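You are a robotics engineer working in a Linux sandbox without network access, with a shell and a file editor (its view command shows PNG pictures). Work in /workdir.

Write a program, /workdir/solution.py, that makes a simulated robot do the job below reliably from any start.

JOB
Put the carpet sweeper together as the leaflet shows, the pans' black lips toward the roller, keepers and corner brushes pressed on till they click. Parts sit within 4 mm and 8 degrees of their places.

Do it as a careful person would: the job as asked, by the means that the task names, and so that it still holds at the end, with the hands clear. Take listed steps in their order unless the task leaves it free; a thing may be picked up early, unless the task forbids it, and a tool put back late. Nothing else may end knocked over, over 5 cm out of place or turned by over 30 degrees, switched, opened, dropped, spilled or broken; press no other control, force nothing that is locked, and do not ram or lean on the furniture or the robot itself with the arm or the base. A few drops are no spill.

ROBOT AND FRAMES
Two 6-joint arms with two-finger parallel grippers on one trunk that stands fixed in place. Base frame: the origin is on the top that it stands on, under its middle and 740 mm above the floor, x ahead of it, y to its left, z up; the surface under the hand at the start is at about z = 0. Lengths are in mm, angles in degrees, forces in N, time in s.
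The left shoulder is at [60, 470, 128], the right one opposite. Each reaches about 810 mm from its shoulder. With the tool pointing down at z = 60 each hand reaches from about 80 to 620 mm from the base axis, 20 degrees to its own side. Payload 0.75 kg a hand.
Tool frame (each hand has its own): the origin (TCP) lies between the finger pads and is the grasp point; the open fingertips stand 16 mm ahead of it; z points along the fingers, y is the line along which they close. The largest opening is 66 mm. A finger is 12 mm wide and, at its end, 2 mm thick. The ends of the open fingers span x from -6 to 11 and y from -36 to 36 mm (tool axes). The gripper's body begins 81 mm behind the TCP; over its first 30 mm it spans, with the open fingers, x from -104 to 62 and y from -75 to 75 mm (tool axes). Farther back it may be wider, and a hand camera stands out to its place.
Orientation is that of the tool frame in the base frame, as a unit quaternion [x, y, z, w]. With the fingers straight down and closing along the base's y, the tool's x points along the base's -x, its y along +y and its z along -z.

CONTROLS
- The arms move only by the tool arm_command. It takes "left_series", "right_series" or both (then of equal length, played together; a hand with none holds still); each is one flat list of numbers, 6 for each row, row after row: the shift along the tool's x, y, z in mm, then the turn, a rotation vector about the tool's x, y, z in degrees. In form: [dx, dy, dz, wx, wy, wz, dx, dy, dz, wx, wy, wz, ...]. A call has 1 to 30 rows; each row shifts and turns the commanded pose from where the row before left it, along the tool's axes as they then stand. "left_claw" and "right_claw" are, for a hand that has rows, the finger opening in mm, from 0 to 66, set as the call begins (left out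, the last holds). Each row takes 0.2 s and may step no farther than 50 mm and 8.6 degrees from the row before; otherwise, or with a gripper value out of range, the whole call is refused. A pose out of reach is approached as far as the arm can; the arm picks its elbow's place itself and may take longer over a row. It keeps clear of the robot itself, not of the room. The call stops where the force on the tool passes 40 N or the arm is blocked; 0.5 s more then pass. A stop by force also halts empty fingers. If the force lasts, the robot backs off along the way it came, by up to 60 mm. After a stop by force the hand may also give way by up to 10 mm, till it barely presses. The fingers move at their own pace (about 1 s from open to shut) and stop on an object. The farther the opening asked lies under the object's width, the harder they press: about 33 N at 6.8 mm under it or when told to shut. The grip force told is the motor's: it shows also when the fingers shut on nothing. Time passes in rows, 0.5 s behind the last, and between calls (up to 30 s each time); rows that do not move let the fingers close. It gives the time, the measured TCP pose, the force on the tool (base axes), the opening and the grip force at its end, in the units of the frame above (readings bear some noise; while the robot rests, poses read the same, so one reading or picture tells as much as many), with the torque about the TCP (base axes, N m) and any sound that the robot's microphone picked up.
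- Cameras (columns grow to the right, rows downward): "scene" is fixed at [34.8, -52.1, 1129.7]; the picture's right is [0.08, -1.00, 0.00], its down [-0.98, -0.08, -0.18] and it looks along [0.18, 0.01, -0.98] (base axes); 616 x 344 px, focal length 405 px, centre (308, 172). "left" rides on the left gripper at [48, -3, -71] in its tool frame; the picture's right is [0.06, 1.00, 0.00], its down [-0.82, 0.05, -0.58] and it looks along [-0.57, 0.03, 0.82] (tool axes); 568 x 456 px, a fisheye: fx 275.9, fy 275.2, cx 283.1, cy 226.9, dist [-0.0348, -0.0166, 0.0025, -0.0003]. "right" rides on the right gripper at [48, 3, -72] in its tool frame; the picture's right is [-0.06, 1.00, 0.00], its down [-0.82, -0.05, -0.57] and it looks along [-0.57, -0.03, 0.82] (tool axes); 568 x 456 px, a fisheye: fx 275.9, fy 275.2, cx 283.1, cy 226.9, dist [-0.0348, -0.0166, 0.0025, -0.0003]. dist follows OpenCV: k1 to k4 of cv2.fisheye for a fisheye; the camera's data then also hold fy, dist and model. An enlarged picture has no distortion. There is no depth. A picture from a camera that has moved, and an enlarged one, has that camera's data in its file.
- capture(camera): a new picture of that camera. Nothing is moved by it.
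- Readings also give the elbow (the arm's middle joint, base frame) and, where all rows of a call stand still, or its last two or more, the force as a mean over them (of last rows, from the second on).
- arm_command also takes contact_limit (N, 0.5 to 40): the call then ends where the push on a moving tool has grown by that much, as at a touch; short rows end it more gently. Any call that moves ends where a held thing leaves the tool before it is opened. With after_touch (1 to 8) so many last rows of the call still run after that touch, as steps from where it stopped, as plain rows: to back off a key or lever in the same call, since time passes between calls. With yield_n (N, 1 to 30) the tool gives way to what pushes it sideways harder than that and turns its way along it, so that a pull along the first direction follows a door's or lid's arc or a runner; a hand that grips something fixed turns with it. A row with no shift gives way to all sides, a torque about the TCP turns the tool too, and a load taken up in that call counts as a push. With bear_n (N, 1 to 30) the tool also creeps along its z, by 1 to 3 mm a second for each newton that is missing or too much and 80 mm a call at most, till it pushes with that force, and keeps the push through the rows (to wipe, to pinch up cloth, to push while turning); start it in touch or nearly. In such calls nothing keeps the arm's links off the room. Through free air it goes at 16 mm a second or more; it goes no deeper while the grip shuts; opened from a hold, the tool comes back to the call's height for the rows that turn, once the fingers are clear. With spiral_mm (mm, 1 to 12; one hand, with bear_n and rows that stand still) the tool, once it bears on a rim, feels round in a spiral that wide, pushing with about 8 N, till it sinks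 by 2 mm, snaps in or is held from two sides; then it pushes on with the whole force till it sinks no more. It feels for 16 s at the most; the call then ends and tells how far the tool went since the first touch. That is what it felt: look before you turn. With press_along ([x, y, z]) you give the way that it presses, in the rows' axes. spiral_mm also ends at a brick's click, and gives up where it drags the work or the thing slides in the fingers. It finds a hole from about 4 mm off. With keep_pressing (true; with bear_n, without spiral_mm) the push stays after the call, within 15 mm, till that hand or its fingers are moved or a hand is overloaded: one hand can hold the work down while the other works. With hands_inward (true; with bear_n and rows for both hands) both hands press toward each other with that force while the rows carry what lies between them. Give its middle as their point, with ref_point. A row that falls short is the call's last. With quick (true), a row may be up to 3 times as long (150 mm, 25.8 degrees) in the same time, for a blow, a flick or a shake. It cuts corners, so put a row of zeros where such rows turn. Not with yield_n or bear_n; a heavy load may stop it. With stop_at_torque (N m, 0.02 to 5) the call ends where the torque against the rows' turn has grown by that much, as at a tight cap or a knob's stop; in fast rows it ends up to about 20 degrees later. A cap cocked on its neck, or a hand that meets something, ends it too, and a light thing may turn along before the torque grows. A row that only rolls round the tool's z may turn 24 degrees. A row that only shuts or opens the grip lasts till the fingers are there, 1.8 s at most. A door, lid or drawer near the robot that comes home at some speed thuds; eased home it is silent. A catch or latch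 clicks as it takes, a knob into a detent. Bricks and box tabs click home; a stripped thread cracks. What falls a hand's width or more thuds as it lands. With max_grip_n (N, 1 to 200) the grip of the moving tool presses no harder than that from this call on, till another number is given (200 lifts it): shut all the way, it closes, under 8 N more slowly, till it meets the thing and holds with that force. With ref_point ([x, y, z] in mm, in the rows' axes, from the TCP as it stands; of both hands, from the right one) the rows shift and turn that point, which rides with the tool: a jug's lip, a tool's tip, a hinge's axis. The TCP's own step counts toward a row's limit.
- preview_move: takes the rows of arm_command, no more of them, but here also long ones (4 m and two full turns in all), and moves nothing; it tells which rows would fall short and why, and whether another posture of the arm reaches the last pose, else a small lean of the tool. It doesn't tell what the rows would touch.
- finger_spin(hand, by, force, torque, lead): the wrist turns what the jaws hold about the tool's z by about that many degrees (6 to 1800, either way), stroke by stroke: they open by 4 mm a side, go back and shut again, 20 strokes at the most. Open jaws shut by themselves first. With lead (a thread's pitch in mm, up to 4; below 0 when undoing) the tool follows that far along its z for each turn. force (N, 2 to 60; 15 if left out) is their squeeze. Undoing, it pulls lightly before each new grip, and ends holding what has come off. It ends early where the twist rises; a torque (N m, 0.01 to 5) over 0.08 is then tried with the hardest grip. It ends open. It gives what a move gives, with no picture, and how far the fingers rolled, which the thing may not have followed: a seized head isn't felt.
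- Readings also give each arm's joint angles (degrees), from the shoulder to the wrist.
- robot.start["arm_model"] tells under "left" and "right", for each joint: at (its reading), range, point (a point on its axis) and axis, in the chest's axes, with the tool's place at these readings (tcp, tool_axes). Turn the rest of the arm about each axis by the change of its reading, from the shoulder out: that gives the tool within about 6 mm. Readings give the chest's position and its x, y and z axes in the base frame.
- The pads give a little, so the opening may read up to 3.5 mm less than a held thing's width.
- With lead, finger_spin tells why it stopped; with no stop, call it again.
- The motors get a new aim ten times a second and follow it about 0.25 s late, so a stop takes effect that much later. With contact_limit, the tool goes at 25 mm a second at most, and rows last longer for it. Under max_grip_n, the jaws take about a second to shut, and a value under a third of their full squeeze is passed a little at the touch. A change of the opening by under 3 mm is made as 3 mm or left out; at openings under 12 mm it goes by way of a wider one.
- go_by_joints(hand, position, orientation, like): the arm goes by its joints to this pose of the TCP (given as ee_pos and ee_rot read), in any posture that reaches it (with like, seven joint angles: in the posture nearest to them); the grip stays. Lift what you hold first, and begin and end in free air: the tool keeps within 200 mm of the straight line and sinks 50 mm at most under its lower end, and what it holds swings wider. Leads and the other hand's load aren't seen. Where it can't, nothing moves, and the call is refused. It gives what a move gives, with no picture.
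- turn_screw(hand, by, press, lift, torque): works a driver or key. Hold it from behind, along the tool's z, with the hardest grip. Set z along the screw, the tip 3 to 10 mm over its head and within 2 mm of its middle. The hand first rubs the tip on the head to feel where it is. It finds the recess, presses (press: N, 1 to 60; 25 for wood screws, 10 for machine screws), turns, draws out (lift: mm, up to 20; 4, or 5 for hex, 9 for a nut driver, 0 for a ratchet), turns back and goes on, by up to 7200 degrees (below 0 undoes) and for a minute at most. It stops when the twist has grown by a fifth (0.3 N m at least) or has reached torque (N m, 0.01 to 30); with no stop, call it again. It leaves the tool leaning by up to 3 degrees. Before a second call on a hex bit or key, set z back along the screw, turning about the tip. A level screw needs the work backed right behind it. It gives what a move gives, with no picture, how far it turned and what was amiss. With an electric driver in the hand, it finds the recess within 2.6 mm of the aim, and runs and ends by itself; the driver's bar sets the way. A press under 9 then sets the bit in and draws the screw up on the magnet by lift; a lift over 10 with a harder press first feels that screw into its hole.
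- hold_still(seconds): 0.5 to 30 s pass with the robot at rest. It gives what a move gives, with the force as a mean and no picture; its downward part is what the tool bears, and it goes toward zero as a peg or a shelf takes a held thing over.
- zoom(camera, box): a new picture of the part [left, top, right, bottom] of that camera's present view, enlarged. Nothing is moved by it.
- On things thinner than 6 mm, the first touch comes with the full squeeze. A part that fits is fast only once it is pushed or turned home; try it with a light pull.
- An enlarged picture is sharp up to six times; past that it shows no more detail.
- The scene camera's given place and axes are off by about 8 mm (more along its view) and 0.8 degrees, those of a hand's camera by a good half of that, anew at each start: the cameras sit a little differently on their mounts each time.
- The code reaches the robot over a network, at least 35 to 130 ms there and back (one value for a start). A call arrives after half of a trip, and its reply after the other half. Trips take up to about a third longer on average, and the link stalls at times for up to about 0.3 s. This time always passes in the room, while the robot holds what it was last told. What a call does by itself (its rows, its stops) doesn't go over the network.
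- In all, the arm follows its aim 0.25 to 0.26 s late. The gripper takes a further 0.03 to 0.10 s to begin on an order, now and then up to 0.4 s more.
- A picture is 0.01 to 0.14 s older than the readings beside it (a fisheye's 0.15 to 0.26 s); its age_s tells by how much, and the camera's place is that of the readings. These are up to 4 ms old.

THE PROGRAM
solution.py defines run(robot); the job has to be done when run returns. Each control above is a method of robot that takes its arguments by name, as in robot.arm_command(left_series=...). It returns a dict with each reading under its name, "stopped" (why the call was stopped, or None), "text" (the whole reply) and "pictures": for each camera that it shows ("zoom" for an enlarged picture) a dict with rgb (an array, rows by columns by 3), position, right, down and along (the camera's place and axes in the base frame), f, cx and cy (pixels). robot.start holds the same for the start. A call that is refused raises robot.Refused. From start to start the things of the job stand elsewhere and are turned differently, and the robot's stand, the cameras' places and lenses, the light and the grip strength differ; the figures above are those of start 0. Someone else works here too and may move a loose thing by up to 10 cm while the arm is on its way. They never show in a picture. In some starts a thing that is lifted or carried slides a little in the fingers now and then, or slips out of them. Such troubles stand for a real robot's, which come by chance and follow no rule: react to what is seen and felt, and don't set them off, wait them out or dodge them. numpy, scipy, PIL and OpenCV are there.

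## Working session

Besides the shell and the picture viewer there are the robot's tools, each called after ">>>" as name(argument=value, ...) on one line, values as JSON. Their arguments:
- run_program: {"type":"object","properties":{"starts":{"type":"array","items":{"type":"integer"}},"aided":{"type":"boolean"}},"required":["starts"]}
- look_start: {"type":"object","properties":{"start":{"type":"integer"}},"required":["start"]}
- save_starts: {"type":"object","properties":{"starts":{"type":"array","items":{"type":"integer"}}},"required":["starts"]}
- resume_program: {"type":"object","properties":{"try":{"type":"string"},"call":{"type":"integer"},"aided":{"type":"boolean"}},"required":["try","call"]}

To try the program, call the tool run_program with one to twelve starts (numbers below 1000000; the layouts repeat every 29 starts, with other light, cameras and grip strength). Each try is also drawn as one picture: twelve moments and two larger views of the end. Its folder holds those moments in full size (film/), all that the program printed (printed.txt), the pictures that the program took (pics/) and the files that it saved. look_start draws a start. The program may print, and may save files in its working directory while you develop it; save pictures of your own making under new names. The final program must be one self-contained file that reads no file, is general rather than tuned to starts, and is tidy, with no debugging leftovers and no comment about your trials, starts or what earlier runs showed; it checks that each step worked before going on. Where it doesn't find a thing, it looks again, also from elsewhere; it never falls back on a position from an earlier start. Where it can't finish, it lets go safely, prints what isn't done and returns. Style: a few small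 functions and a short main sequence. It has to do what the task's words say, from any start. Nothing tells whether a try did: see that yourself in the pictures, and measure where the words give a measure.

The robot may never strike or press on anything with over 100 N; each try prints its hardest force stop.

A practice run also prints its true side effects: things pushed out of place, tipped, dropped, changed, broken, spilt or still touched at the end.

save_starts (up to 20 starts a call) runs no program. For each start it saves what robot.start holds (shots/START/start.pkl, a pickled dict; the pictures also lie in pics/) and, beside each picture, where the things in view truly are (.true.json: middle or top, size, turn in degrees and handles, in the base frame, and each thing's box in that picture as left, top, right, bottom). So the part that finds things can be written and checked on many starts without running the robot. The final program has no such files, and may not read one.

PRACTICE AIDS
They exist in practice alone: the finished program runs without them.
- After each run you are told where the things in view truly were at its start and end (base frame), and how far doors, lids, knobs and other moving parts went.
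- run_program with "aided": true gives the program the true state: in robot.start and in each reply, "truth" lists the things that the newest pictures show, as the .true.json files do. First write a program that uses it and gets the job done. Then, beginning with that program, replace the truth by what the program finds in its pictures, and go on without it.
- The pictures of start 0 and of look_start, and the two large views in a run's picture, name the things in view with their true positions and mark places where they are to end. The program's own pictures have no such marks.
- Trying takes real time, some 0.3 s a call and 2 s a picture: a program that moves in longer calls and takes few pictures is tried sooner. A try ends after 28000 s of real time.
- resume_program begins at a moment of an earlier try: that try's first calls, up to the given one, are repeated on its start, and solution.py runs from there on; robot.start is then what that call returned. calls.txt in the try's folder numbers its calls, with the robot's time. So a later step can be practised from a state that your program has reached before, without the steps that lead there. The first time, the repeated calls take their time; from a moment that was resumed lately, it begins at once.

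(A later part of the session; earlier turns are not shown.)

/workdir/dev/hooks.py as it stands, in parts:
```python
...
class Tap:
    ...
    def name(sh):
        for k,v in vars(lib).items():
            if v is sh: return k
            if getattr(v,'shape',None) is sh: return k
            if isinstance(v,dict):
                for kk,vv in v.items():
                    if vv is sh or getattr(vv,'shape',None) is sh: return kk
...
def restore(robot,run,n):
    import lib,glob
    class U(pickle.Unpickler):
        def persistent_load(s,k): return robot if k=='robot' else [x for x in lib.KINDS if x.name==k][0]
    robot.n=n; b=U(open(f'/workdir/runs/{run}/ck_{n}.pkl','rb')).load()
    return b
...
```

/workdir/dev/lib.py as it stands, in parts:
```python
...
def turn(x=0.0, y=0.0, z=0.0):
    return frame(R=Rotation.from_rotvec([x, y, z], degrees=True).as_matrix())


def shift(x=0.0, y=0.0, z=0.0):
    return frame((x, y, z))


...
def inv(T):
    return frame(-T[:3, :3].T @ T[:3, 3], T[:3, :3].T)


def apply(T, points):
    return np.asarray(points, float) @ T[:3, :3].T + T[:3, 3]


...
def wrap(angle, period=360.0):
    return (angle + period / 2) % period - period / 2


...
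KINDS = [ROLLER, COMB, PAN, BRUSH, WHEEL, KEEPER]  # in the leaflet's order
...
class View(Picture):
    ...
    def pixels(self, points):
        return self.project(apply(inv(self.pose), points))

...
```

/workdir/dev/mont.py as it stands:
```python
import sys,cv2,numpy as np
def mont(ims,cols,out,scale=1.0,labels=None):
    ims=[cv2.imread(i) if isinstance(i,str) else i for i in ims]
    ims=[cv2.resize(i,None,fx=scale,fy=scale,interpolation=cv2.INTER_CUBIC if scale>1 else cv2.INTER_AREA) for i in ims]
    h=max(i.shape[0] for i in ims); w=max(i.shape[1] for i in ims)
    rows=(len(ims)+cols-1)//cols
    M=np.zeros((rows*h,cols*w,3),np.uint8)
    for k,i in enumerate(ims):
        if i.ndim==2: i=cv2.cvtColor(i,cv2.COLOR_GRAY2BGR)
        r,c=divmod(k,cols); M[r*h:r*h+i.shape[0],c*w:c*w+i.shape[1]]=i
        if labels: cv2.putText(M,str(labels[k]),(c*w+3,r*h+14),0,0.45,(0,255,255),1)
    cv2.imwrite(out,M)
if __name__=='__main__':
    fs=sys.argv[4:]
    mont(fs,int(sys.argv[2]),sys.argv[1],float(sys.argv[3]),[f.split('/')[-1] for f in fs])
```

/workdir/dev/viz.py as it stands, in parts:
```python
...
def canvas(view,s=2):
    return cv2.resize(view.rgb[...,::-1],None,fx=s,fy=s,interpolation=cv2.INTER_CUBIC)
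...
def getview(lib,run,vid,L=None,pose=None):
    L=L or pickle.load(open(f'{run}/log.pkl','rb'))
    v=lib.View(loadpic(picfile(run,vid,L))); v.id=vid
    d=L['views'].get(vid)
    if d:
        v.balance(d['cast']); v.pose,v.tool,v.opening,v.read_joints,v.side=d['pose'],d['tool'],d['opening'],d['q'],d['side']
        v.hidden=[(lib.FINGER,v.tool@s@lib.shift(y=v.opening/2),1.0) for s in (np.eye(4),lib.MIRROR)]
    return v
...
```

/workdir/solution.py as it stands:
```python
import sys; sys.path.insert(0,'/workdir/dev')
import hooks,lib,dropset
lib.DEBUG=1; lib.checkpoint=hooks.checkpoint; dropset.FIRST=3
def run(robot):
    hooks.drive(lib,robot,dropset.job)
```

>>> run_program(starts=[8,15,10], aided=true)

```text
start 8: the program ran to its end; ended at 976 s after 462 calls; force stops 0; side effects: none; picture: runs/030_start8/film.png
truly, at the start (base frame, mm): carpet sweeper housing middle [338.0, -5.0, 24.0], turned -90.0 degrees; brush roller middle [463.0, 292.0, 29.0], turned -89.0 degrees; sweeper comb middle [398.0, 291.0, 31.0], turned -89.0 degrees; dust pan middle [475.0, -310.0, 30.0], turned -90.0 degrees; sweeper wheel middle [309.0, -214.0, 31.0], turned -90.0 degrees; sweeper wheel middle [309.0, -278.0, 31.0], turned -90.0 degrees; sweeper comb middle [353.0, 290.0, 31.0], turned -89.0 degrees; dust pan middle [388.0, -310.0, 30.0], turned -90.0 degrees; sweeper wheel middle [309.0, -342.0, 31.0], turned -90.0 degrees; sweeper wheel middle [309.0, -406.0, 31.0], turned -90.0 degrees; axle keeper middle [209.0, 169.0, 15.0], turned 96.0 degrees; corner brush middle [165.0, -103.0, 12.0], turned -147.0 degrees; corner brush middle [126.0, -216.0, 12.0], turned 51.0 degrees; axle keeper middle [220.0, 303.0, 16.0], turned 1.0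 degrees; corner brush middle [270.0, -164.0, 12.0], turned -9.0 degrees; corner brush middle [101.0, -76.0, 12.0], turned -21.0 degrees
truly, at the end (base frame, mm): carpet sweeper housing middle [338.0, -16.0, 24.0], turned -89.0 degrees; brush roller middle [362.0, -34.0, 41.0], turned -143.0 degrees; sweeper comb middle [378.0, -15.0, 19.0], turned -122.0 degrees; dust pan middle [320.0, 17.0, 49.0], turned 24.0 degrees; sweeper wheel middle [277.0, -16.0, 42.0], turned 124.0 degrees; sweeper wheel middle [276.0, -77.0, 25.0], turned -169.0 degrees; sweeper comb middle [345.0, 164.0, 35.0], turned -73.0 degrees; dust pan middle [402.0, -196.0, 48.0], turned -89.0 degrees; sweeper wheel middle [349.0, -225.0, 23.0], turned 159.0 degrees; sweeper wheel middle [316.0, -165.0, 33.0], turned -89.0 degrees; axle keeper middle [257.0, 139.0, 27.0], turned -78.0 degrees; corner brush middle [517.0, -82.0, 11.0], turned 79.0 degrees; corner brush middle [80.0, -126.0, 11.0], turned 100.0 degrees; axle keeper middle [279.0, 157.0, 37.0], turned 3.0 degrees; corner brush middle [253.0, -159.0, 12.0], turned -79.0 degrees; corner brush middle [251.0, -85.0, 16.0], turned -52.0 degrees
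 462 calls

start 15: the program ran to its end; ended at 984 s after 468 calls; force stops 0; side effects: none; picture: runs/030_start15/film.png
truly, at the start (base frame, mm): carpet sweeper housing middle [326.0, -96.0, 24.0], turned -92.0 degrees; brush roller middle [467.0, 200.0, 29.0], turned -90.0 degrees; sweeper comb middle [403.0, 200.0, 31.0], turned -90.0 degrees; dust pan middle [475.0, -410.0, 30.0], turned -90.0 degrees; sweeper wheel middle [309.0, -314.0, 31.0], turned -90.0 degrees; sweeper wheel middle [309.0, -378.0, 31.0], turned -90.0 degrees; sweeper comb middle [358.0, 200.0, 31.0], turned -90.0 degrees; dust pan middle [388.0, -410.0, 30.0], turned -90.0 degrees; sweeper wheel middle [309.0, -442.0, 31.0], turned -90.0 degrees; sweeper wheel middle [309.0, -506.0, 31.0], turned -90.0 degrees; axle keeper middle [303.0, 200.0, 18.0], turned 0.0 degrees; corner brush middle [149.0, -163.0, 12.0], turned 119.0 degrees; corner brush middle [170.0, -276.0, 12.0], turned -118.0 degrees; axle keeper middle [198.0, 251.0, 14.0], turned 36.0 degrees; corner brush middle [425.0, -521.0, 16.0], turned -88.0 degrees; corner brush middle [262.0, -601.0, 12.0], turned 9.0 degrees
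truly, at the end (base frame, mm): carpet sweeper housing middle [326.0, -96.0, 24.0], turned -92.0 degrees; brush roller middle [326.0, -96.0, 38.0], turned -92.0 degrees; sweeper comb middle [189.0, 23.0, 25.0], turned -92.0 degrees; dust pan middle [493.0, -122.0, 25.0], turned -82.0 degrees; sweeper wheel middle [349.0, -44.0, 67.0], turned -24.0 degrees; sweeper wheel middle [280.0, -296.0, 27.0], turned 24.0 degrees; sweeper comb middle [260.0, 116.0, 28.0], turned -83.0 degrees; dust pan middle [387.0, -77.0, 48.0], turned -91.0 degrees; sweeper wheel middle [380.0, -346.0, 23.0], turned -84.0 degrees; sweeper wheel middle [330.0, -351.0, 29.0], turned -107.0 degrees; axle keeper middle [256.0, -34.0, 41.0], turned -92.0 degrees; corner brush middle [414.0, -211.0, 51.0], turned 122.0 degrees; corner brush middle [232.0, -146.0, 16.0], turned 0.0 degrees; axle keeper middle [336.0, 64.0, 35.0], turned -34.0 degrees; corner brush middle [228.0, -203.0, 51.0], turned -92.0 degrees; corner brush middle [273.0, -83.0, 16.0], turned 170.0 degrees
 468 calls

start 10: the program ran to its end; ended at 911 s after 422 calls; force stops 0; side effects: none; picture: runs/030_start10/film.png
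truly, at the start (base frame, mm): carpet sweeper housing middle [271.0, 49.0, 24.0], turned -97.0 degrees; brush roller middle [418.0, 350.0, 29.0], turned -90.0 degrees; sweeper comb middle [353.0, 350.0, 31.0], turned -90.0 degrees; dust pan middle [425.0, -260.0, 30.0], turned -90.0 degrees; sweeper wheel middle [259.0, -164.0, 31.0], turned -90.0 degrees; sweeper wheel middle [259.0, -228.0, 31.0], turned -90.0 degrees; sweeper comb middle [308.0, 350.0, 31.0], turned -90.0 degrees; dust pan middle [338.0, -260.0, 30.0], turned -90.0 degrees; sweeper wheel middle [259.0, -292.0, 31.0], turned -90.0 degrees; sweeper wheel middle [259.0, -356.0, 31.0], turned -90.0 degrees; axle keeper middle [253.0, 350.0, 18.0], turned 0.0 degrees; corner brush middle [108.0, -217.0, 12.0], turned -87.0 degrees; corner brush middle [93.0, -290.0, 12.0], turned -156.0 degrees; axle keeper middle [99.0, 314.0, 14.0], turned 126.0 degrees; corner brush middle [329.0, -380.0, 16.0], turned -174.0 degrees; corner brush middle [229.0, -444.0, 12.0], turned 89.0 degrees
truly, at the end (base frame, mm): carpet sweeper housing middle [271.0, 49.0, 24.0], turned -97.0 degrees; brush roller middle [408.0, 196.0, 30.0], turned -61.0 degrees; sweeper comb middle [344.0, 205.0, 39.0], turned -60.0 degrees; dust pan middle [412.0, -126.0, 32.0], turned -91.0 degrees; sweeper wheel middle [291.0, -132.0, 24.0], turned -90.0 degrees; sweeper wheel middle [191.0, 48.0, 30.0], turned -93.0 degrees; sweeper comb middle [329.0, 88.0, 35.0], turned -84.0 degrees; dust pan middle [250.0, -39.0, 53.0], turned 45.0 degrees; sweeper wheel middle [204.0, -175.0, 23.0], turned 42.0 degrees; sweeper wheel middle [263.0, -32.0, 90.0], turned -70.0 degrees; axle keeper middle [270.0, 52.0, 20.0], turned -124.0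 degrees; corner brush middle [33.0, -254.0, 12.0], turned -88.0 degrees; corner brush middle [93.0, -290.0, 12.0], turned -156.0 degrees; axle keeper middle [261.0, 42.0, 28.0], turned 55.0 degrees; corner brush middle [365.0, -155.0, 15.0], turned 176.0 degrees; corner brush middle [279.0, -156.0, 15.0], turned 87.0 degrees
 422 calls
```

```bash
cd /workdir; sed -i 's/FIRST=0/FIRST=3/' solution.py; grep -h "^SAMPLE\|^skip" runs/030*/out.txt | cut -c1-110
```

```text
SAMPLE roller [370. 162. 106.] [387.0, 205.0, 51.0] -88.0 27
SAMPLE comb [302.  48. 111.] [318.0, 84.0, 55.0] -95.0 19
SAMPLE comb [324. 165. 111.] [352.0, 197.0, 47.0] -84.0 56
SAMPLE pan [418. -89. 113.] [413.0, -126.0, 32.0] -91.0 9
SAMPLE pan [240.  26. 114.] [249.0, -42.0, 53.0] 48.0 27
skip corner brush the corner brush is not between the fingers
SAMPLE corner brush [357. -94.  98.] [365.0, -155.0, 15.0] 176.0 86
skip corner brush stopped in row 14 (right hand): the arm was blocked; the commanded pose is now the measured 
SAMPLE corner brush [250. -63.  98.] [281.0, -147.0, 15.0] 81.0 88
SAMPLE wheel [178.  61.  99.] [191.0, 48.0, 30.0] -93.0 34
SAMPLE wheel [281. -58. 110.] [291.0, -132.0, 24.0] -90.0 97
SAMPLE wheel [210. -51.  95.] [204.0, -175.0, 23.0] 42.0 109
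SAMPLE wheel [256. -11.  99.] [263.0, -31.0, 90.0] -76.0 51
SAMPLE keeper [285. 141. 106.] [270.0, 53.0, 20.0] -123.0 170
SAMPLE keeper [268.  -6. 105.] [261.0, 42.0, 28.0] 55.0 84
SAMPLE roller [319. -96.  97.] [326.0, -97.0, 38.0] -92.0 11
SAMPLE comb [278.  79. 109.] [298.0, 105.0, 57.0] -91.0 9
SAMPLE comb [189.  18.  97.] [189.0, 23.0, 25.0] -92.0 0
SAMPLE pan [397. -95.  89.] [382.0, -76.0, 48.0] -89.0 30
SAMPLE pan [416. -70. 110.] [493.0, -122.0, 25.0] -82.0 151
SAMPLE corner brush [ 413. -208.  109.] [414.0, -211.0, 51.0] 122.0 0
SAMPLE corner brush [ 286. -133.  105.] [232.0, -146.0, 16.0] 0.0 86
SAMPLE corner brush [ 227. -201.  108.] [228.0, -203.0, 51.0] -92.0 0
SAMPLE corner brush [252. -31. 113.] [248.0, -70.0, 16.0] -30.0 87
SAMPLE wheel [ 374. -206.  110.] [380.0, -346.0, 23.0] -88.0 61
SAMPLE wheel [365. -12.  95.] [346.0, -44.0, 72.0] -18.0 89
SAMPLE wheel [ 285. -231.  112.] [280.0, -296.0, 27.0] 25.0 79
SAMPLE wheel [ 306. -319.  133.] [330.0, -351.0, 29.0] -107.0 54
SAMPLE keeper [316.  15. 107.] [322.0, 140.0, 24.0] 0.0 86
SAMPLE keeper [217. -48.  99.] [256.0, -34.0, 41.0] -92.0 83
SAMPLE roller [314.  41. 107.] [297.0, 35.0, 50.0] -71.0 98
SAMPLE comb [330.  66. 108.] [331.0, 155.0, 37.0] -82.0 88
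SAMPLE comb [310.  -7.  94.] [373.0, -10.0, 19.0] -129.0 82
SAMPLE pan [ 440. -150.  113.] [394.0, -188.0, 49.0] -91.0 30
SAMPLE pan [268.  -6.  90.] [258.0, 9.0, 65.0] 109.0 59
SAMPLE corner brush [ 433. -120.  113.] [517.0, -82.0, 11.0] 79.0 86
SAMPLE corner brush [304.  -5. 108.] [249.0, -73.0, 18.0] -64.0 98
SAMPLE corner brush [ 249. -117.  110.] [80.0, -126.0, 11.0] 100.0 86
skip corner brush the fingers missed the corner brush
SAMPLE wheel [263.  10.  93.] [273.0, -1.0, 43.0] -143.0 90
SAMPLE wheel [259. -40.  98.] [274.0, -62.0, 24.0] 179.0 106
SAMPLE wheel [ 304. -149.  109.] [314.0, -155.0, 33.0] -89.0 43
SAMPLE wheel [ 307. -119.  109.] [345.0, -209.0, 29.0] 133.0 120
SAMPLE keeper [341.  84. 102.] [268.0, 144.0, 29.0] -89.0 163
SAMPLE keeper [332.  66.  93.] [279.0, 157.0, 37.0] 3.0 23
```

>>> run_program(starts=[12,27], aided=true)

```text
start 12: the program ran to its end; ended at 896 s after 431 calls; force stops 0; side effects: none; picture: runs/031_start12/film.png
truly, at the start (base frame, mm): carpet sweeper housing middle [348.0, 13.0, 24.0], turned -92.0 degrees; brush roller middle [467.0, 300.0, 29.0], turned -90.0 degrees; sweeper comb middle [403.0, 300.0, 31.0], turned -90.0 degrees; dust pan middle [475.0, -310.0, 30.0], turned -90.0 degrees; sweeper wheel middle [309.0, -214.0, 31.0], turned -90.0 degrees; sweeper wheel middle [309.0, -278.0, 31.0], turned -90.0 degrees; sweeper comb middle [358.0, 300.0, 31.0], turned -90.0 degrees; dust pan middle [388.0, -310.0, 30.0], turned -90.0 degrees; sweeper wheel middle [309.0, -342.0, 31.0], turned -90.0 degrees; sweeper wheel middle [309.0, -406.0, 31.0], turned -90.0 degrees; axle keeper middle [160.0, 207.0, 12.0], turned -168.0 degrees; corner brush middle [155.0, 33.0, 12.0],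 turned -169.0 degrees; corner brush middle [164.0, -136.0, 12.0], turned -18.0 degrees; axle keeper middle [225.0, 367.0, 15.0], turned 91.0 degrees; corner brush middle [405.0, -485.0, 12.0], turned 70.0 degrees; corner brush middle [98.0, -258.0, 12.0], turned -29.0 degrees
truly, at the end (base frame, mm): carpet sweeper housing middle [348.0, 13.0, 24.0], turned -92.0 degrees; brush roller middle [348.0, 13.0, 38.0], turned 88.0 degrees; sweeper comb middle [319.0, 14.0, 35.0], turned 88.0 degrees; dust pan middle [276.0, 15.0, 31.0], turned 88.0 degrees; sweeper wheel middle [293.0, -97.0, 36.0], turned -91.0 degrees; sweeper wheel middle [365.0, -191.0, 29.0], turned -92.0 degrees; sweeper comb middle [378.0, 11.0, 35.0], turned -91.0 degrees; dust pan middle [421.0, 12.0, 31.0], turned -92.0 degrees; sweeper wheel middle [386.0, -95.0, 50.0], turned -92.0 degrees; sweeper wheel middle [303.0, -4.0, 60.0], turned -164.0 degrees; axle keeper middle [119.0, 271.0, 12.0], turned -168.0 degrees; corner brush middle [513.0, 138.0, 11.0], turned -131.0 degrees; corner brush middle [248.0, -45.0, 55.0], turned -9.0 degrees; axle keeper middle [297.0, 84.0, 56.0], turned 91.0 degrees; corner brush middle [253.0, -96.0, 51.0], turned 76.0 degrees; corner brush middle [220.0, -120.0, 12.0], turned -20.0 degrees
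 431 calls

start 27: the program ran to its end; ended at 858 s after 431 calls; force stops 0; side effects: none; picture: runs/031_start27/film.png
truly, at the start (base frame, mm): carpet sweeper housing middle [325.0, -114.0, 24.0], turned -94.0 degrees; brush roller middle [467.0, 200.0, 29.0], turned -90.0 degrees; sweeper comb middle [403.0, 200.0, 31.0], turned -90.0 degrees; dust pan middle [475.0, -410.0, 30.0], turned -90.0 degrees; sweeper wheel middle [309.0, -314.0, 31.0], turned -90.0 degrees; sweeper wheel middle [309.0, -378.0, 31.0], turned -90.0 degrees; sweeper comb middle [358.0, 200.0, 31.0], turned -90.0 degrees; dust pan middle [388.0, -410.0, 30.0], turned -90.0 degrees; sweeper wheel middle [309.0, -442.0, 31.0], turned -90.0 degrees; sweeper wheel middle [309.0, -506.0, 31.0], turned -90.0 degrees; axle keeper middle [107.0, 248.0, 12.0], turned -7.0 degrees; corner brush middle [96.0, -166.0, 12.0], turned 145.0 degrees; corner brush middle [236.0, -611.0, 12.0], turned 167.0 degrees; axle keeper middle [173.0, 113.0, 14.0], turned -81.0 degrees; corner brush middle [305.0, -600.0, 12.0], turned 44.0 degrees; corner brush middle [479.0, -562.0, 12.0], turned 61.0 degrees
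truly, at the end (base frame, mm): carpet sweeper housing middle [325.0, -114.0, 24.0], turned -94.0 degrees; brush roller middle [325.0, -113.0, 38.0], turned -94.0 degrees; sweeper comb middle [296.0, -111.0, 35.0], turned -94.0 degrees; dust pan middle [253.0, -110.0, 31.0], turned 86.0 degrees; sweeper wheel middle [284.0, -260.0, 31.0], turned -99.0 degrees; sweeper wheel middle [376.0, -232.0, 50.0], turned -103.0 degrees; sweeper comb middle [356.0, -116.0, 35.0], turned 86.0 degrees; dust pan middle [397.0, -120.0, 31.0], turned -94.0 degrees; sweeper wheel middle [487.0, -68.0, 25.0], turned -113.0 degrees; sweeper wheel middle [258.0, -321.0, 23.0], turned 160.0 degrees; axle keeper middle [332.0, -24.0, 49.0], turned -94.0 degrees; corner brush middle [334.0, -206.0, 56.0], turned 17.0 degrees; corner brush middle [267.0, -120.0, 54.0], turned 164.0 degrees; axle keeper middle [310.0, -170.0, 61.0], turned -93.0 degrees; corner brush middle [346.0, -344.0, 16.0], turned 25.0 degrees; parts tray middle [363.0, -410.0, 18.0], turned -90.0 degrees
 431 calls
```

```bash
cd /workdir/dev; export OMP_NUM_THREADS=1 OPENBLAS_NUM_THREADS=1; grep -h "^SAMPLE\|^skip" ../runs/031*/out.txt | cut -c1-110; cat > ds.py <<'E'
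import lib,glob,pickle,hooks,types,aid,sys,time
from lib import *
from viz import *
def samples(pat='03[01]_*'):
    for run in sorted(glob.glob('/workdir/runs/'+pat)):
        L=pickle.load(open(run+'/log.pkl','rb'))
        for s in L['samples']:
            s['run']=run; s['L']=L; yield s
def load(s):
    b=hooks.restore(types.SimpleNamespace(),s['run'].split('/')[-1],s['n'])
    h=[t for T in (s['L']['truth'][0],) for t in T if 'housing' in t['name']][0]
    s['true']=apply(b.housing@inv(shift(*h['centre'][:2])@turn(z=wrap(h['yaw']+90,180))),s['at'])
    return b,[k for k in KINDS if k.name==s['kind']][0],[getview(lib,s['run'],v,s['L']) for v in s['views']]
def crop(im,px,half,S=1):
    im=cv2.copyMakeBorder(im,400,400,400,400,0); x,y=(px*S).astype(int).clip(-100,900)+400; return im[y-half:y+half,x-half:x+half]
if __name__=='__main__':
    ims=[];lab=[]
    for i,s in enumerate(samples()):
        b,k,vs=load(s); v=vs[0]; ims.append(crop(canvas(v,1),v.pixels([s['true']])[0],90)); lab.append(f"{i} {k.name[:3]} {s['truth']['tilt']}")
    mont(ims,10,'/workdir/out/a.png',1,lab)
E
python ds.py
```

```text
SAMPLE corner brush [262. -29.  99.] [247.0, -45.0, 55.0] -9.0 8
SAMPLE corner brush [449. 127. 108.] [513.0, 138.0, 11.0] -131.0 86
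SAMPLE corner brush [255. -91. 109.] [253.0, -96.0, 51.0] 76.0 0
SAMPLE corner brush [ 239. -101.   97.] [220.0, -120.0, 12.0] -20.0 0
SAMPLE wheel [ 378. -163.  109.] [365.0, -191.0, 29.0] -92.0 10
SAMPLE wheel [282.   6. 109.] [303.0, -4.0, 60.0] -164.0 73
SAMPLE wheel [298. -94.  95.] [293.0, -97.0, 36.0] -91.0 11
SAMPLE wheel [386. -61. 107.] [386.0, -95.0, 50.0] -92.0 13
skip keeper the keeper is not between the fingers
SAMPLE keeper [290.  57.  99.] [297.0, 84.0, 56.0] 91.0 8
SAMPLE corner brush [ 412. -234.  110.] [345.0, -202.0, 59.0] 7.0 139
SAMPLE corner brush [367. -93. 108.] [369.0, -229.0, 16.0] 74.0 86
SAMPLE corner brush [ 321. -333.  105.] [347.0, -344.0, 16.0] 25.0 0
SAMPLE corner brush [270. -91. 114.] [267.0, -120.0, 54.0] 164.0 0
SAMPLE wheel [ 366. -195.  108.] [376.0, -232.0, 50.0] -103.0 48
SAMPLE wheel [357. -57.  95.] [487.0, -68.0, 25.0] -113.0 3
SAMPLE wheel [ 279. -245.  110.] [285.0, -262.0, 32.0] -95.0 42
SAMPLE wheel [ 276. -257.  137.] [258.0, -321.0, 23.0] 160.0 75
SAMPLE keeper [336. -25. 106.] [332.0, -24.0, 49.0] -94.0 0
SAMPLE keeper [ 322. -206.  106.] [310.0, -170.0, 61.0] -93.0 6
```

View /workdir/out/a.png

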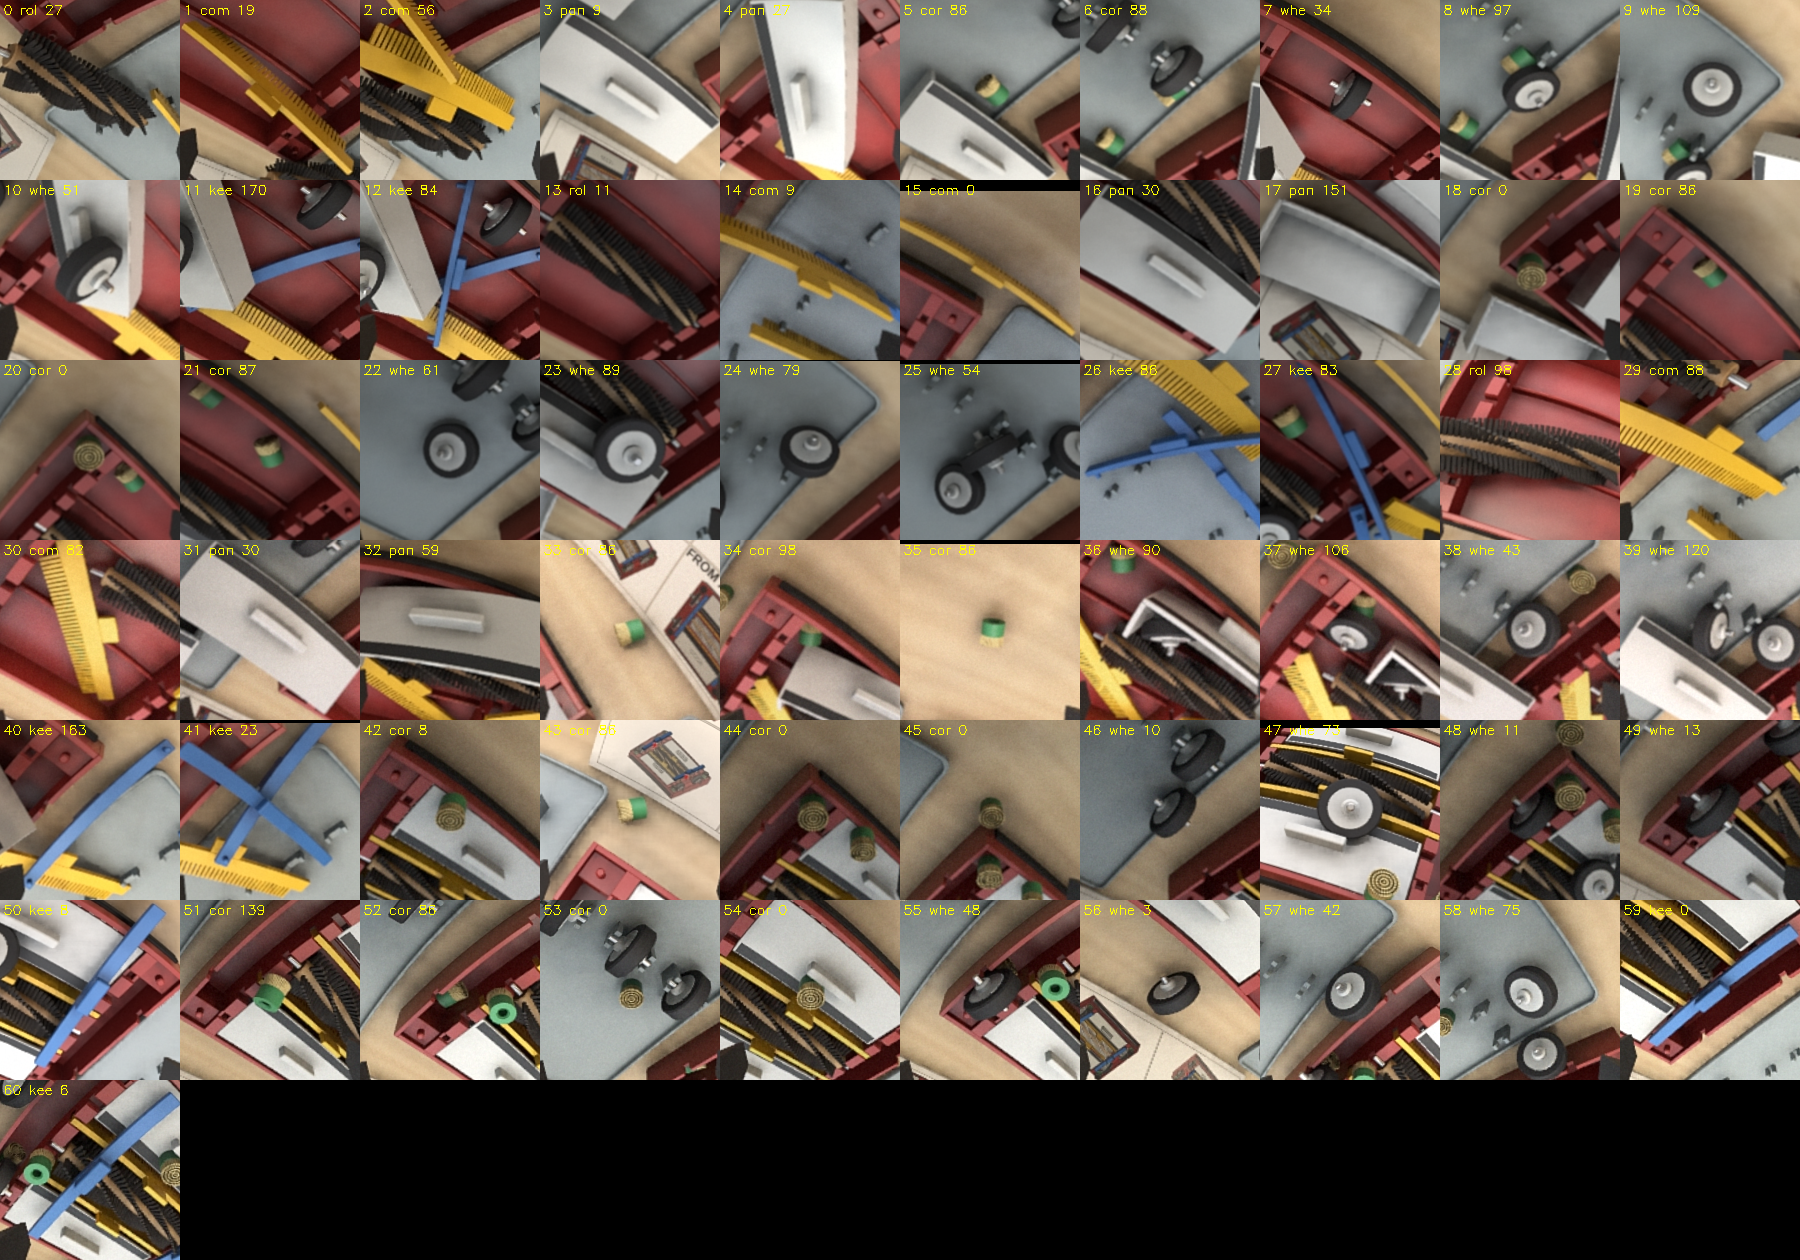

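```bash
cd /workdir/dev; wc -l p*.py; cat p1_geom.py p2_shapes.py
```

```text
  154 p1_geom.py
  149 p2_shapes.py
  251 p3_vision.py
   73 p4_kin.py
  176 p5_arm.py
   80 p6_cal.py
  119 p7_find.py
  106 p8_plan.py
  478 p9_job.py
 1586 total
import collections
import contextlib
import copy
import dataclasses
import functools
import itertools

import cv2
import numpy as np
from scipy import ndimage
from scipy.optimize import least_squares
from scipy.spatial import ConvexHull
from scipy.spatial.transform import Rotation

RNG = np.random.default_rng(0)
UP = np.array([0.0, 0.0, 1.0])


# ---------------------------------------------------------------- poses (4 x 4; mm, degrees)

def frame(p=(0, 0, 0), R=None):
    T = np.eye(4)
    T[:3, 3] = p
    if R is not None:
        T[:3, :3] = R
    return T


def turn(x=0.0, y=0.0, z=0.0):
    return frame(R=Rotation.from_rotvec([x, y, z], degrees=True).as_matrix())


def shift(x=0.0, y=0.0, z=0.0):
    return frame((x, y, z))


def step(v):
    """The pose change made of a shift and a rotation vector."""
    return shift(*v[:3]) @ turn(*v[3:])


def unstep(T):
    return np.r_[T[:3, 3], Rotation.from_matrix(T[:3, :3]).as_rotvec(degrees=True)]


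def inv(T):
    return frame(-T[:3, :3].T @ T[:3, 3], T[:3, :3].T)


def apply(T, points):
    return np.asarray(points, float) @ T[:3, :3].T + T[:3, 3]


def norm(v):
    return np.linalg.norm(v, axis=-1)


def unit(v):
    return v / np.maximum(norm(v), 1e-9)[..., None]


def heading(v):
    return np.degrees(np.arctan2(v[1], v[0]))


def wrap(angle, period=360.0):
    return (angle + period / 2) % period - period / 2


# ---------------------------------------------------------------- shapes made of convex solids

def box(xs, ys, zs):
    return np.array(list(itertools.product(xs, ys, zs)), float)


def rod(axis, profile, sides=24):
    """A solid of revolution; the profile lists (place along the axis, radius)."""
    angles = np.arange(sides) * 2 * np.pi / sides
    points = [(r * np.cos(a), r * np.sin(a), h) for h, r in profile for a in angles]
    return np.roll(points, axis + 1, axis=1)


def mirrored(*solids):
    """Each solid in all four quadrants (once where it is symmetric itself)."""
    found = {}
    for points, sx, sy in itertools.product(solids, (1, -1), (1, -1)):
        twin = points * [sx, sy, 1]
        found[frozenset(map(tuple, twin.round(3)))] = twin
    return list(found.values())


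class Shape:
    """Solids by colour, with points along their edges to be matched in pictures.

    An edge point has its place p, its direction t and the normals a and b of the faces that meet there."""

    def __init__(self, spacing=3.0, marks=(), **solids):
        planes, edges, self.solids = [], [], []
        self.paints = np.array([colour for colour, group in solids.items() for _ in group])
        for colour, group in solids.items():
            for points in group:
                hull = ConvexHull(points)
                planes.append(np.unique(hull.equations.round(5), axis=0))
                edges += [(*e, colour, False) for e in self.edges_of(hull, spacing)]
                self.solids.append(points)
        edges += [(p, np.cross(UP, dark), UP, unit(UP + 0.6 * dark), colour, True) for p, dark in marks]
        self.planes = np.vstack(planes)
        self.first = np.cumsum([0] + [len(p) for p in planes[:-1]])
        self.edges = p, _, a, b, _, marked = list(map(np.array, zip(*edges)))
        inward_a, inward_b = unit(a * (a * b).sum(1)[:, None] - b), unit(b * (a * b).sum(1)[:, None] - a)
        self.keep(marked | ~self.contains(p + 0.1 * a + 0.3 * inward_a) & ~self.contains(p + 0.1 * b + 0.3 * inward_b))

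    def keep(self, which):
        self.edges = self.p, self.t, self.a, self.b, self.colour, self.marked = [v[which] for v in self.edges]
        self.sharp = (self.a * self.b).sum(1) < 0.9

    @staticmethod
    def edges_of(hull, spacing):
        for i, j in zip(np.repeat(np.arange(len(hull.simplices)), 3), hull.neighbors.ravel()):
            a, b = hull.equations[i, :3], hull.equations[j, :3]
            if i < j and a @ b < 0.9999:
                p, q = hull.points[np.intersect1d(hull.simplices[i], hull.simplices[j])]
                n = max(1, int(norm(q - p) / spacing))
                for f in (np.arange(n) + 0.5) / n:
                    yield p + f * (q - p), unit(q - p), a, b

    def distance(self, points):
        """Roughly how far points lie outside the shape (below 0 inside)."""
        height = points @ self.planes[:, :3].T + self.planes[:, 3]
        return np.maximum.reduceat(height, self.first, axis=1).min(1)

    def contains(self, points):
        return self.distance(points) < 0

    def crossings(self, points, eye, margin=0.0):
        """For each point and solid: at what share of the way to the eye the line leaves it (0 if it misses it)."""
        h0 = (points + 0.6 * unit(eye - points)) @ self.planes[:, :3].T + self.planes[:, 3] - margin
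        h1 = self.planes[:, :3] @ eye + self.planes[:, 3] - margin
        slope = h1 - h0
        slope[np.abs(slope) < 1e-9] = 1e-9
        cross = -h0 / slope
        enter = np.maximum.reduceat(np.where(slope < 0, cross, 0), self.first, axis=1)
        leave = np.minimum.reduceat(np.where(slope > 0, cross, 1), self.first, axis=1).clip(0, 1)
        return leave * (enter < leave)

    def hides(self, points, eye, margin=0.0, colours=None):
        """Whether the shape (or what it has of each point's colour) stands between the eye and the points."""
        crossed = self.crossings(points, eye, margin) > 0
        return (crossed if colours is None else crossed & (colours[:, None] == self.paints)).any(1)

    def shows(self, colour, points, eye, covered=0.0):
        """Whether the eye sees this colour of the shape before the points, given what share of the way is covered."""
        crossings = self.crossings(points, eye)
        return (crossings.max(1) > covered) & (self.paints[crossings.argmax(1)] == colour)


# ---------------------------------------------------------------- the things (z up; origin: see each)

def tooth(x0, x1, ys, z0, bevel0=1.4, bevel1=1.4):
    """A piece of the housing's wall between two slots with bevelled mouths."""
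    return np.vstack([box((x0, x1), ys, (z0, 41.4)), box((x0 + bevel0, x1 - bevel1), ys, (44,))])


def make_housing():
    """Origin on the table under its middle; x along the rails, y along the roller."""
    rail, wall = (84, 96), (126, 130)
    return Shape(4.0, red=mirrored(
        box((-110, 110), (-130, 130), (0, 4)), box((105.5, 110), (-126, 126), (4, 43.6)),
        box((-110, 110), wall, (4, 33)), tooth(-48.4, 48.4, wall, 33), tooth(55.6, 110, wall, 33, bevel1=0),
        box((-105.5, 105.5), rail, (4, 25.6)), box((-27, 27), rail, (25.6, 34.8)), box((33, 105.5), rail, (25.6, 33)),
        tooth(3.6, 27, rail, 34.8), tooth(33, 48.4, rail, 33), tooth(55.6, 76.8, rail, 33),
        tooth(83.4, 105.5, rail, 33, bevel1=0),
        box((76.8, 83.4), (84, 86.6), (33, 42.2)), box((76.8, 83.4), (93.5, 96), (33, 42.2)),
        box((82.5, 105.5), (96, 126), (4, 37.1)), rod(2, [(37.1, 3.5), (45.9, 3.5), (47.3, 2.3)], 8) + [92.5, 111, 0]),
        rubber=mirrored(box((110, 114), (-120, 120), (8, 20))))


HOUSING = make_housing()

# The leaflet leans back from its lower edge; the hands keep off it by a margin.
LEAFLET = Shape(8.0, white=[apply(turn(y=30), box((0, 3), (-210, 210), (8, 308)))])
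LEAFLET_ZONE = [apply(turn(y=30), box((-14, 3), (-220, 220), (h, h + 12))) for h in range(0, 320, 12)]

# The robot's mast and the feet of its arms.
FIXTURES = [rod(2, [(0, radius), (height, radius)]) + [x, y, 0] for x, y, radius, height in (
    (0, 0, 54, 60), (0, 0, 30, 900), *((60, y, *size) for y in (470, -470) for size in ((112, 90), (102, 135), (55, 190))))]

# In the tool's axes, with the gripper shut: the end of one finger, all of it, and the body with its camera.
FINGER_END = np.vstack([box((-1.7, 8.6), (0.1, 0.2), (16,)), box((-13.9, 16), (3.2, 15), (-20,))])
FINGER_ROOT = box((-26, 33), (4, 29), (-55,))
FINGER = Shape(6.0, dark=[np.vstack([FINGER_END, FINGER_ROOT]), np.vstack([FINGER_ROOT, box((-22, 33), (4, 60), (-76,))])])
BODY = Shape(30.0, dark=[box((-22, 27), (-80, 80), (-107, -76)), box((38, 66), (-14, 14), (-100, -71)),
                         box((-120, -60), (-30, 30), (-150, -100)), rod(2, [(-200, 35), (-107, 35)], 6)])
FINGERTIPS = np.array([3.5, 0, 16])
MIRROR = np.diag([1.0, -1.0, 1.0, 1.0])
OPEN = 66.0
STANDOFF = shift(15, 0, -100)  # from a grip back to where the hand looks at the part first


@functools.cache
def hand_points(opening, withdrawn=False):
    """Points all over the hand; if asked, also those of its body at the stand-off."""
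    finger = np.vstack([FINGER.p, FINGER_END]) + [0, opening / 2, 0]
    body = np.vstack([BODY.p, *BODY.solids])
    return np.vstack([finger, finger * [1, -1, 1], body, apply(STANDOFF, body)[:len(body) * withdrawn]])


Grip = collections.namedtuple("Grip", "tool width cost roll", defaults=(0, 0))


def at_tips(change):
    """A change of the tool's pose about its fingertips."""
    return shift(*FINGERTIPS) @ change @ shift(*-FINGERTIPS)


def grips(base, width, leans, sink=0.0, slides=(0,), rolls=(0,), cost=0.0):
    """Ways to hold a part with the fingertips at the origin of a pose, closing along its y and coming down its z.

    The hand may face either way, slide towards its camera, lean about the line of its jaws (then it stays higher
    by up to `sink`) and be rolled, so that the part has to turn as the fingers close."""
    return [Grip(base @ turn(z=yaw) @ turn(y=180) @ shift(slide, 0, -sink * abs(np.sin(np.radians(lean))))
                 @ turn(y=lean) @ turn(x=roll) @ shift(*-FINGERTIPS), width, cost, roll)
            for yaw in (0, 180) for slide in slides for lean in leans for roll in rolls]


@dataclasses.dataclass(eq=False)
class Kind:
    """A kind of part. Its origin is its middle, its long side lies along y, and z is up when it is fitted."""
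    name: str
    shape: Shape
    colour: str  # the colour of the patch that it makes from above
    level: float  # the height of that patch
    long: bool
    seats: list  # where it belongs, in the housing's axes
    depth: float  # how far above its seat it first meets the housing
    grips: list
    rests: list  # how it may stand or lie
    round_about: int = None  # the axis about which it is round
    reversible: bool = True  # whether a half turn about z leaves it the same
    stands: bool = True  # whether it stays upright on a table
    stud: tuple = None  # where to press on it to make it click
    tipped: np.ndarray = None  # from lying on its side to a pose out of which it falls there

    def __post_init__(self):
        self.turns = np.array([turn(z=a) for a in (0, 180)[:1 + self.reversible]])
        self.coloured = list(itertools.compress(self.shape.solids, self.shape.paints == self.colour))
        self.free = np.ones(3)
        if self.round_about:
            self.free[self.round_about] = 0.02
            spins = [turn(*a * np.eye(3)[self.round_about]) for a in range(0, 360, 15)]
            self.turns = np.array([a @ b for a in self.turns for b in spins])
        self.rests = [shift(z=-apply(r, np.vstack(self.shape.solids))[:, 2].min()) @ r for r in self.rests]

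    def spread(self, pose, moves, turns):
        """How far a pose may be off, put from the axes in which the pose is given into the part's own."""
        share = pose[:3, :3] ** 2
        return np.r_[moves @ share, turns @ share * self.free]


ACROSS, LEANS = turn(z=90), range(-50, 51, 10)
UPRIGHT, ON_SIDES, CORNERS = [np.eye(4)], [turn(y=90)], list(itertools.product((1, -1), (-1, 1)))
# The rings of tufts on a corner brush: points on their rims, each with the way to the dark gap beside it.
TUFTS = [(11.5 * UP + (2.68 * ring + 0.72 * way) * out, way * out) for ring, way in (
    (1, 1), (2, -1), (2, 1), (3, -1), (3, 1), (4, -1)) for out in rod(2, [(0, 1)], 7 * ring)]

ROLLER = Kind(
    "roller", Shape(steel=[rod(1, [(-82, 9.5), (82, 9.5)]), rod(1, [(-95, 3), (95, 3)], 12)],
                    bristles=[rod(1, [(-77.5, 20.7), (77.5, 20.7)])]),
    "bristles", 32, True, [shift(z=37.8)], 9.2, grips(shift(z=-9) @ ACROSS, 42, LEANS, 5, slides=(28,)), UPRIGHT, round_about=1)
COMB = Kind(
    "comb", Shape(yellow=[box((-2.5, 2.5), (-95, 95), (-7.7, 9.2)), box((-2.5, 2.5), (-15, 15), (9.2, 24.5)),
                          box((-1.75, 1.75), (-80, 80), (-24.5, -7.7))]),
    "yellow", 35, True, [shift(x, 0, 35.2) for x in (30, -30)], 16.5,
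    grips(shift(z=12.5) @ ACROSS, 5, LEANS, 5) + grips(shift(z=12.5), 30, (-52, -45, 45, 52), 5, slides=(-2, 2), cost=4),
    UPRIGHT + ON_SIDES, stands=False)
PAN = Kind(
    "pan", Shape(white=[box((-31, 31), (-82.5, 82.5), (8.5, 11.5)), box((-3.8, 3.8), (-24.5, 24.5), (11.5, 26)),
                        box((28, 31), (-82.5, 82.5), (-26, 8.5)), box((-31, 28), (79, 82.5), (-25, 8.5)),
                        box((-31, 28), (-82.5, -79), (-25, 8.5))],
                 dark=[box((-29.7, -20), (-80, 80), (11.5, 11.9))]),
    "white", 40, True, [turn(z=a) @ shift(73, 0, 30) for a in (0, 180)], 40, grips(shift(z=15) @ ACROSS, 7.6, LEANS, 5),
    UPRIGHT, reversible=False)
BRUSH = Kind(
    "corner brush", Shape(1.5, TUFTS, olive=[rod(2, [(-11.5, 11), (2.5, 11)]), rod(2, [(2.5, 10), (11.5, 11.2)])]),
    "olive", 18, False, [shift(92.5 * x, 111 * y, 49.2) for x, y in CORNERS], 11,
    grips(shift(z=-0.5), 22, (*LEANS, -90, 90), 5) + grips(turn(y=180), 22, (-45, 0, 45), 5, cost=3),
    UPRIGHT + [turn(x=90)], round_about=2, reversible=False, stud=(0, 0, 11.5))
WHEEL = Kind(
    "wheel", Shape(2.0, dark=[rod(1, [(-7, 23.5), (-5.5, 25), (5.5, 25), (7, 23.5)])],
                   white=[rod(1, [(-7.5, 17), (7.5, 17)]), rod(1, [(-13.5, 5), (-11.5, 7), (11.5, 7), (13.5, 5)], 12)],
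                   steel=[rod(1, [(-21, 3), (21, 3)], 12)]),
    "dark", 36, False, [shift(52 * x, 111 * y, 36) for x, y in CORNERS], 15,
    grips(shift(z=13), 14, (0,)) + grips(shift(z=-4) @ ACROSS, 50, LEANS, 5, cost=3),
    UPRIGHT + [turn(x=56)], round_about=1)
KEEPER = Kind(
    "keeper", Shape(blue=[box((-6, 6), (-88, 88), (-2.1, 2.8)), box((-5.75, 5.75), (-16, 16), (2.8, 11.5))]
                    + mirrored(rod(2, [(-11.5, 2), (-2.1, 2.7)], 16) + [0, 80, 0])),
    "blue", 14, True, [shift(0, y, 47.3) @ turn(z=90) for y in (90, -90)], 9.4,
    grips(shift(z=4) @ ACROSS, 11.5, LEANS, 5) + grips(shift(z=4.5), 32, (-90, -45, 45, 90), 5, cost=6)
    + grips(shift(-3, 0, 0.3) @ turn(y=90) @ ACROSS, 5, (0,), slides=(30,), rolls=(-18, 0, 18), cost=3)
    + grips(shift(z=4.5) @ turn(y=180) @ ACROSS, 12, (-15, 0, 15), 5),
    UPRIGHT + ON_SIDES, stud=(0, 0, 11.5), tipped=shift(6, 0, 11.5) @ turn(y=50) @ shift(-6, 0, -11.5))
KINDS = [ROLLER, COMB, PAN, BRUSH, WHEEL, KEEPER]  # in the leaflet's order
```

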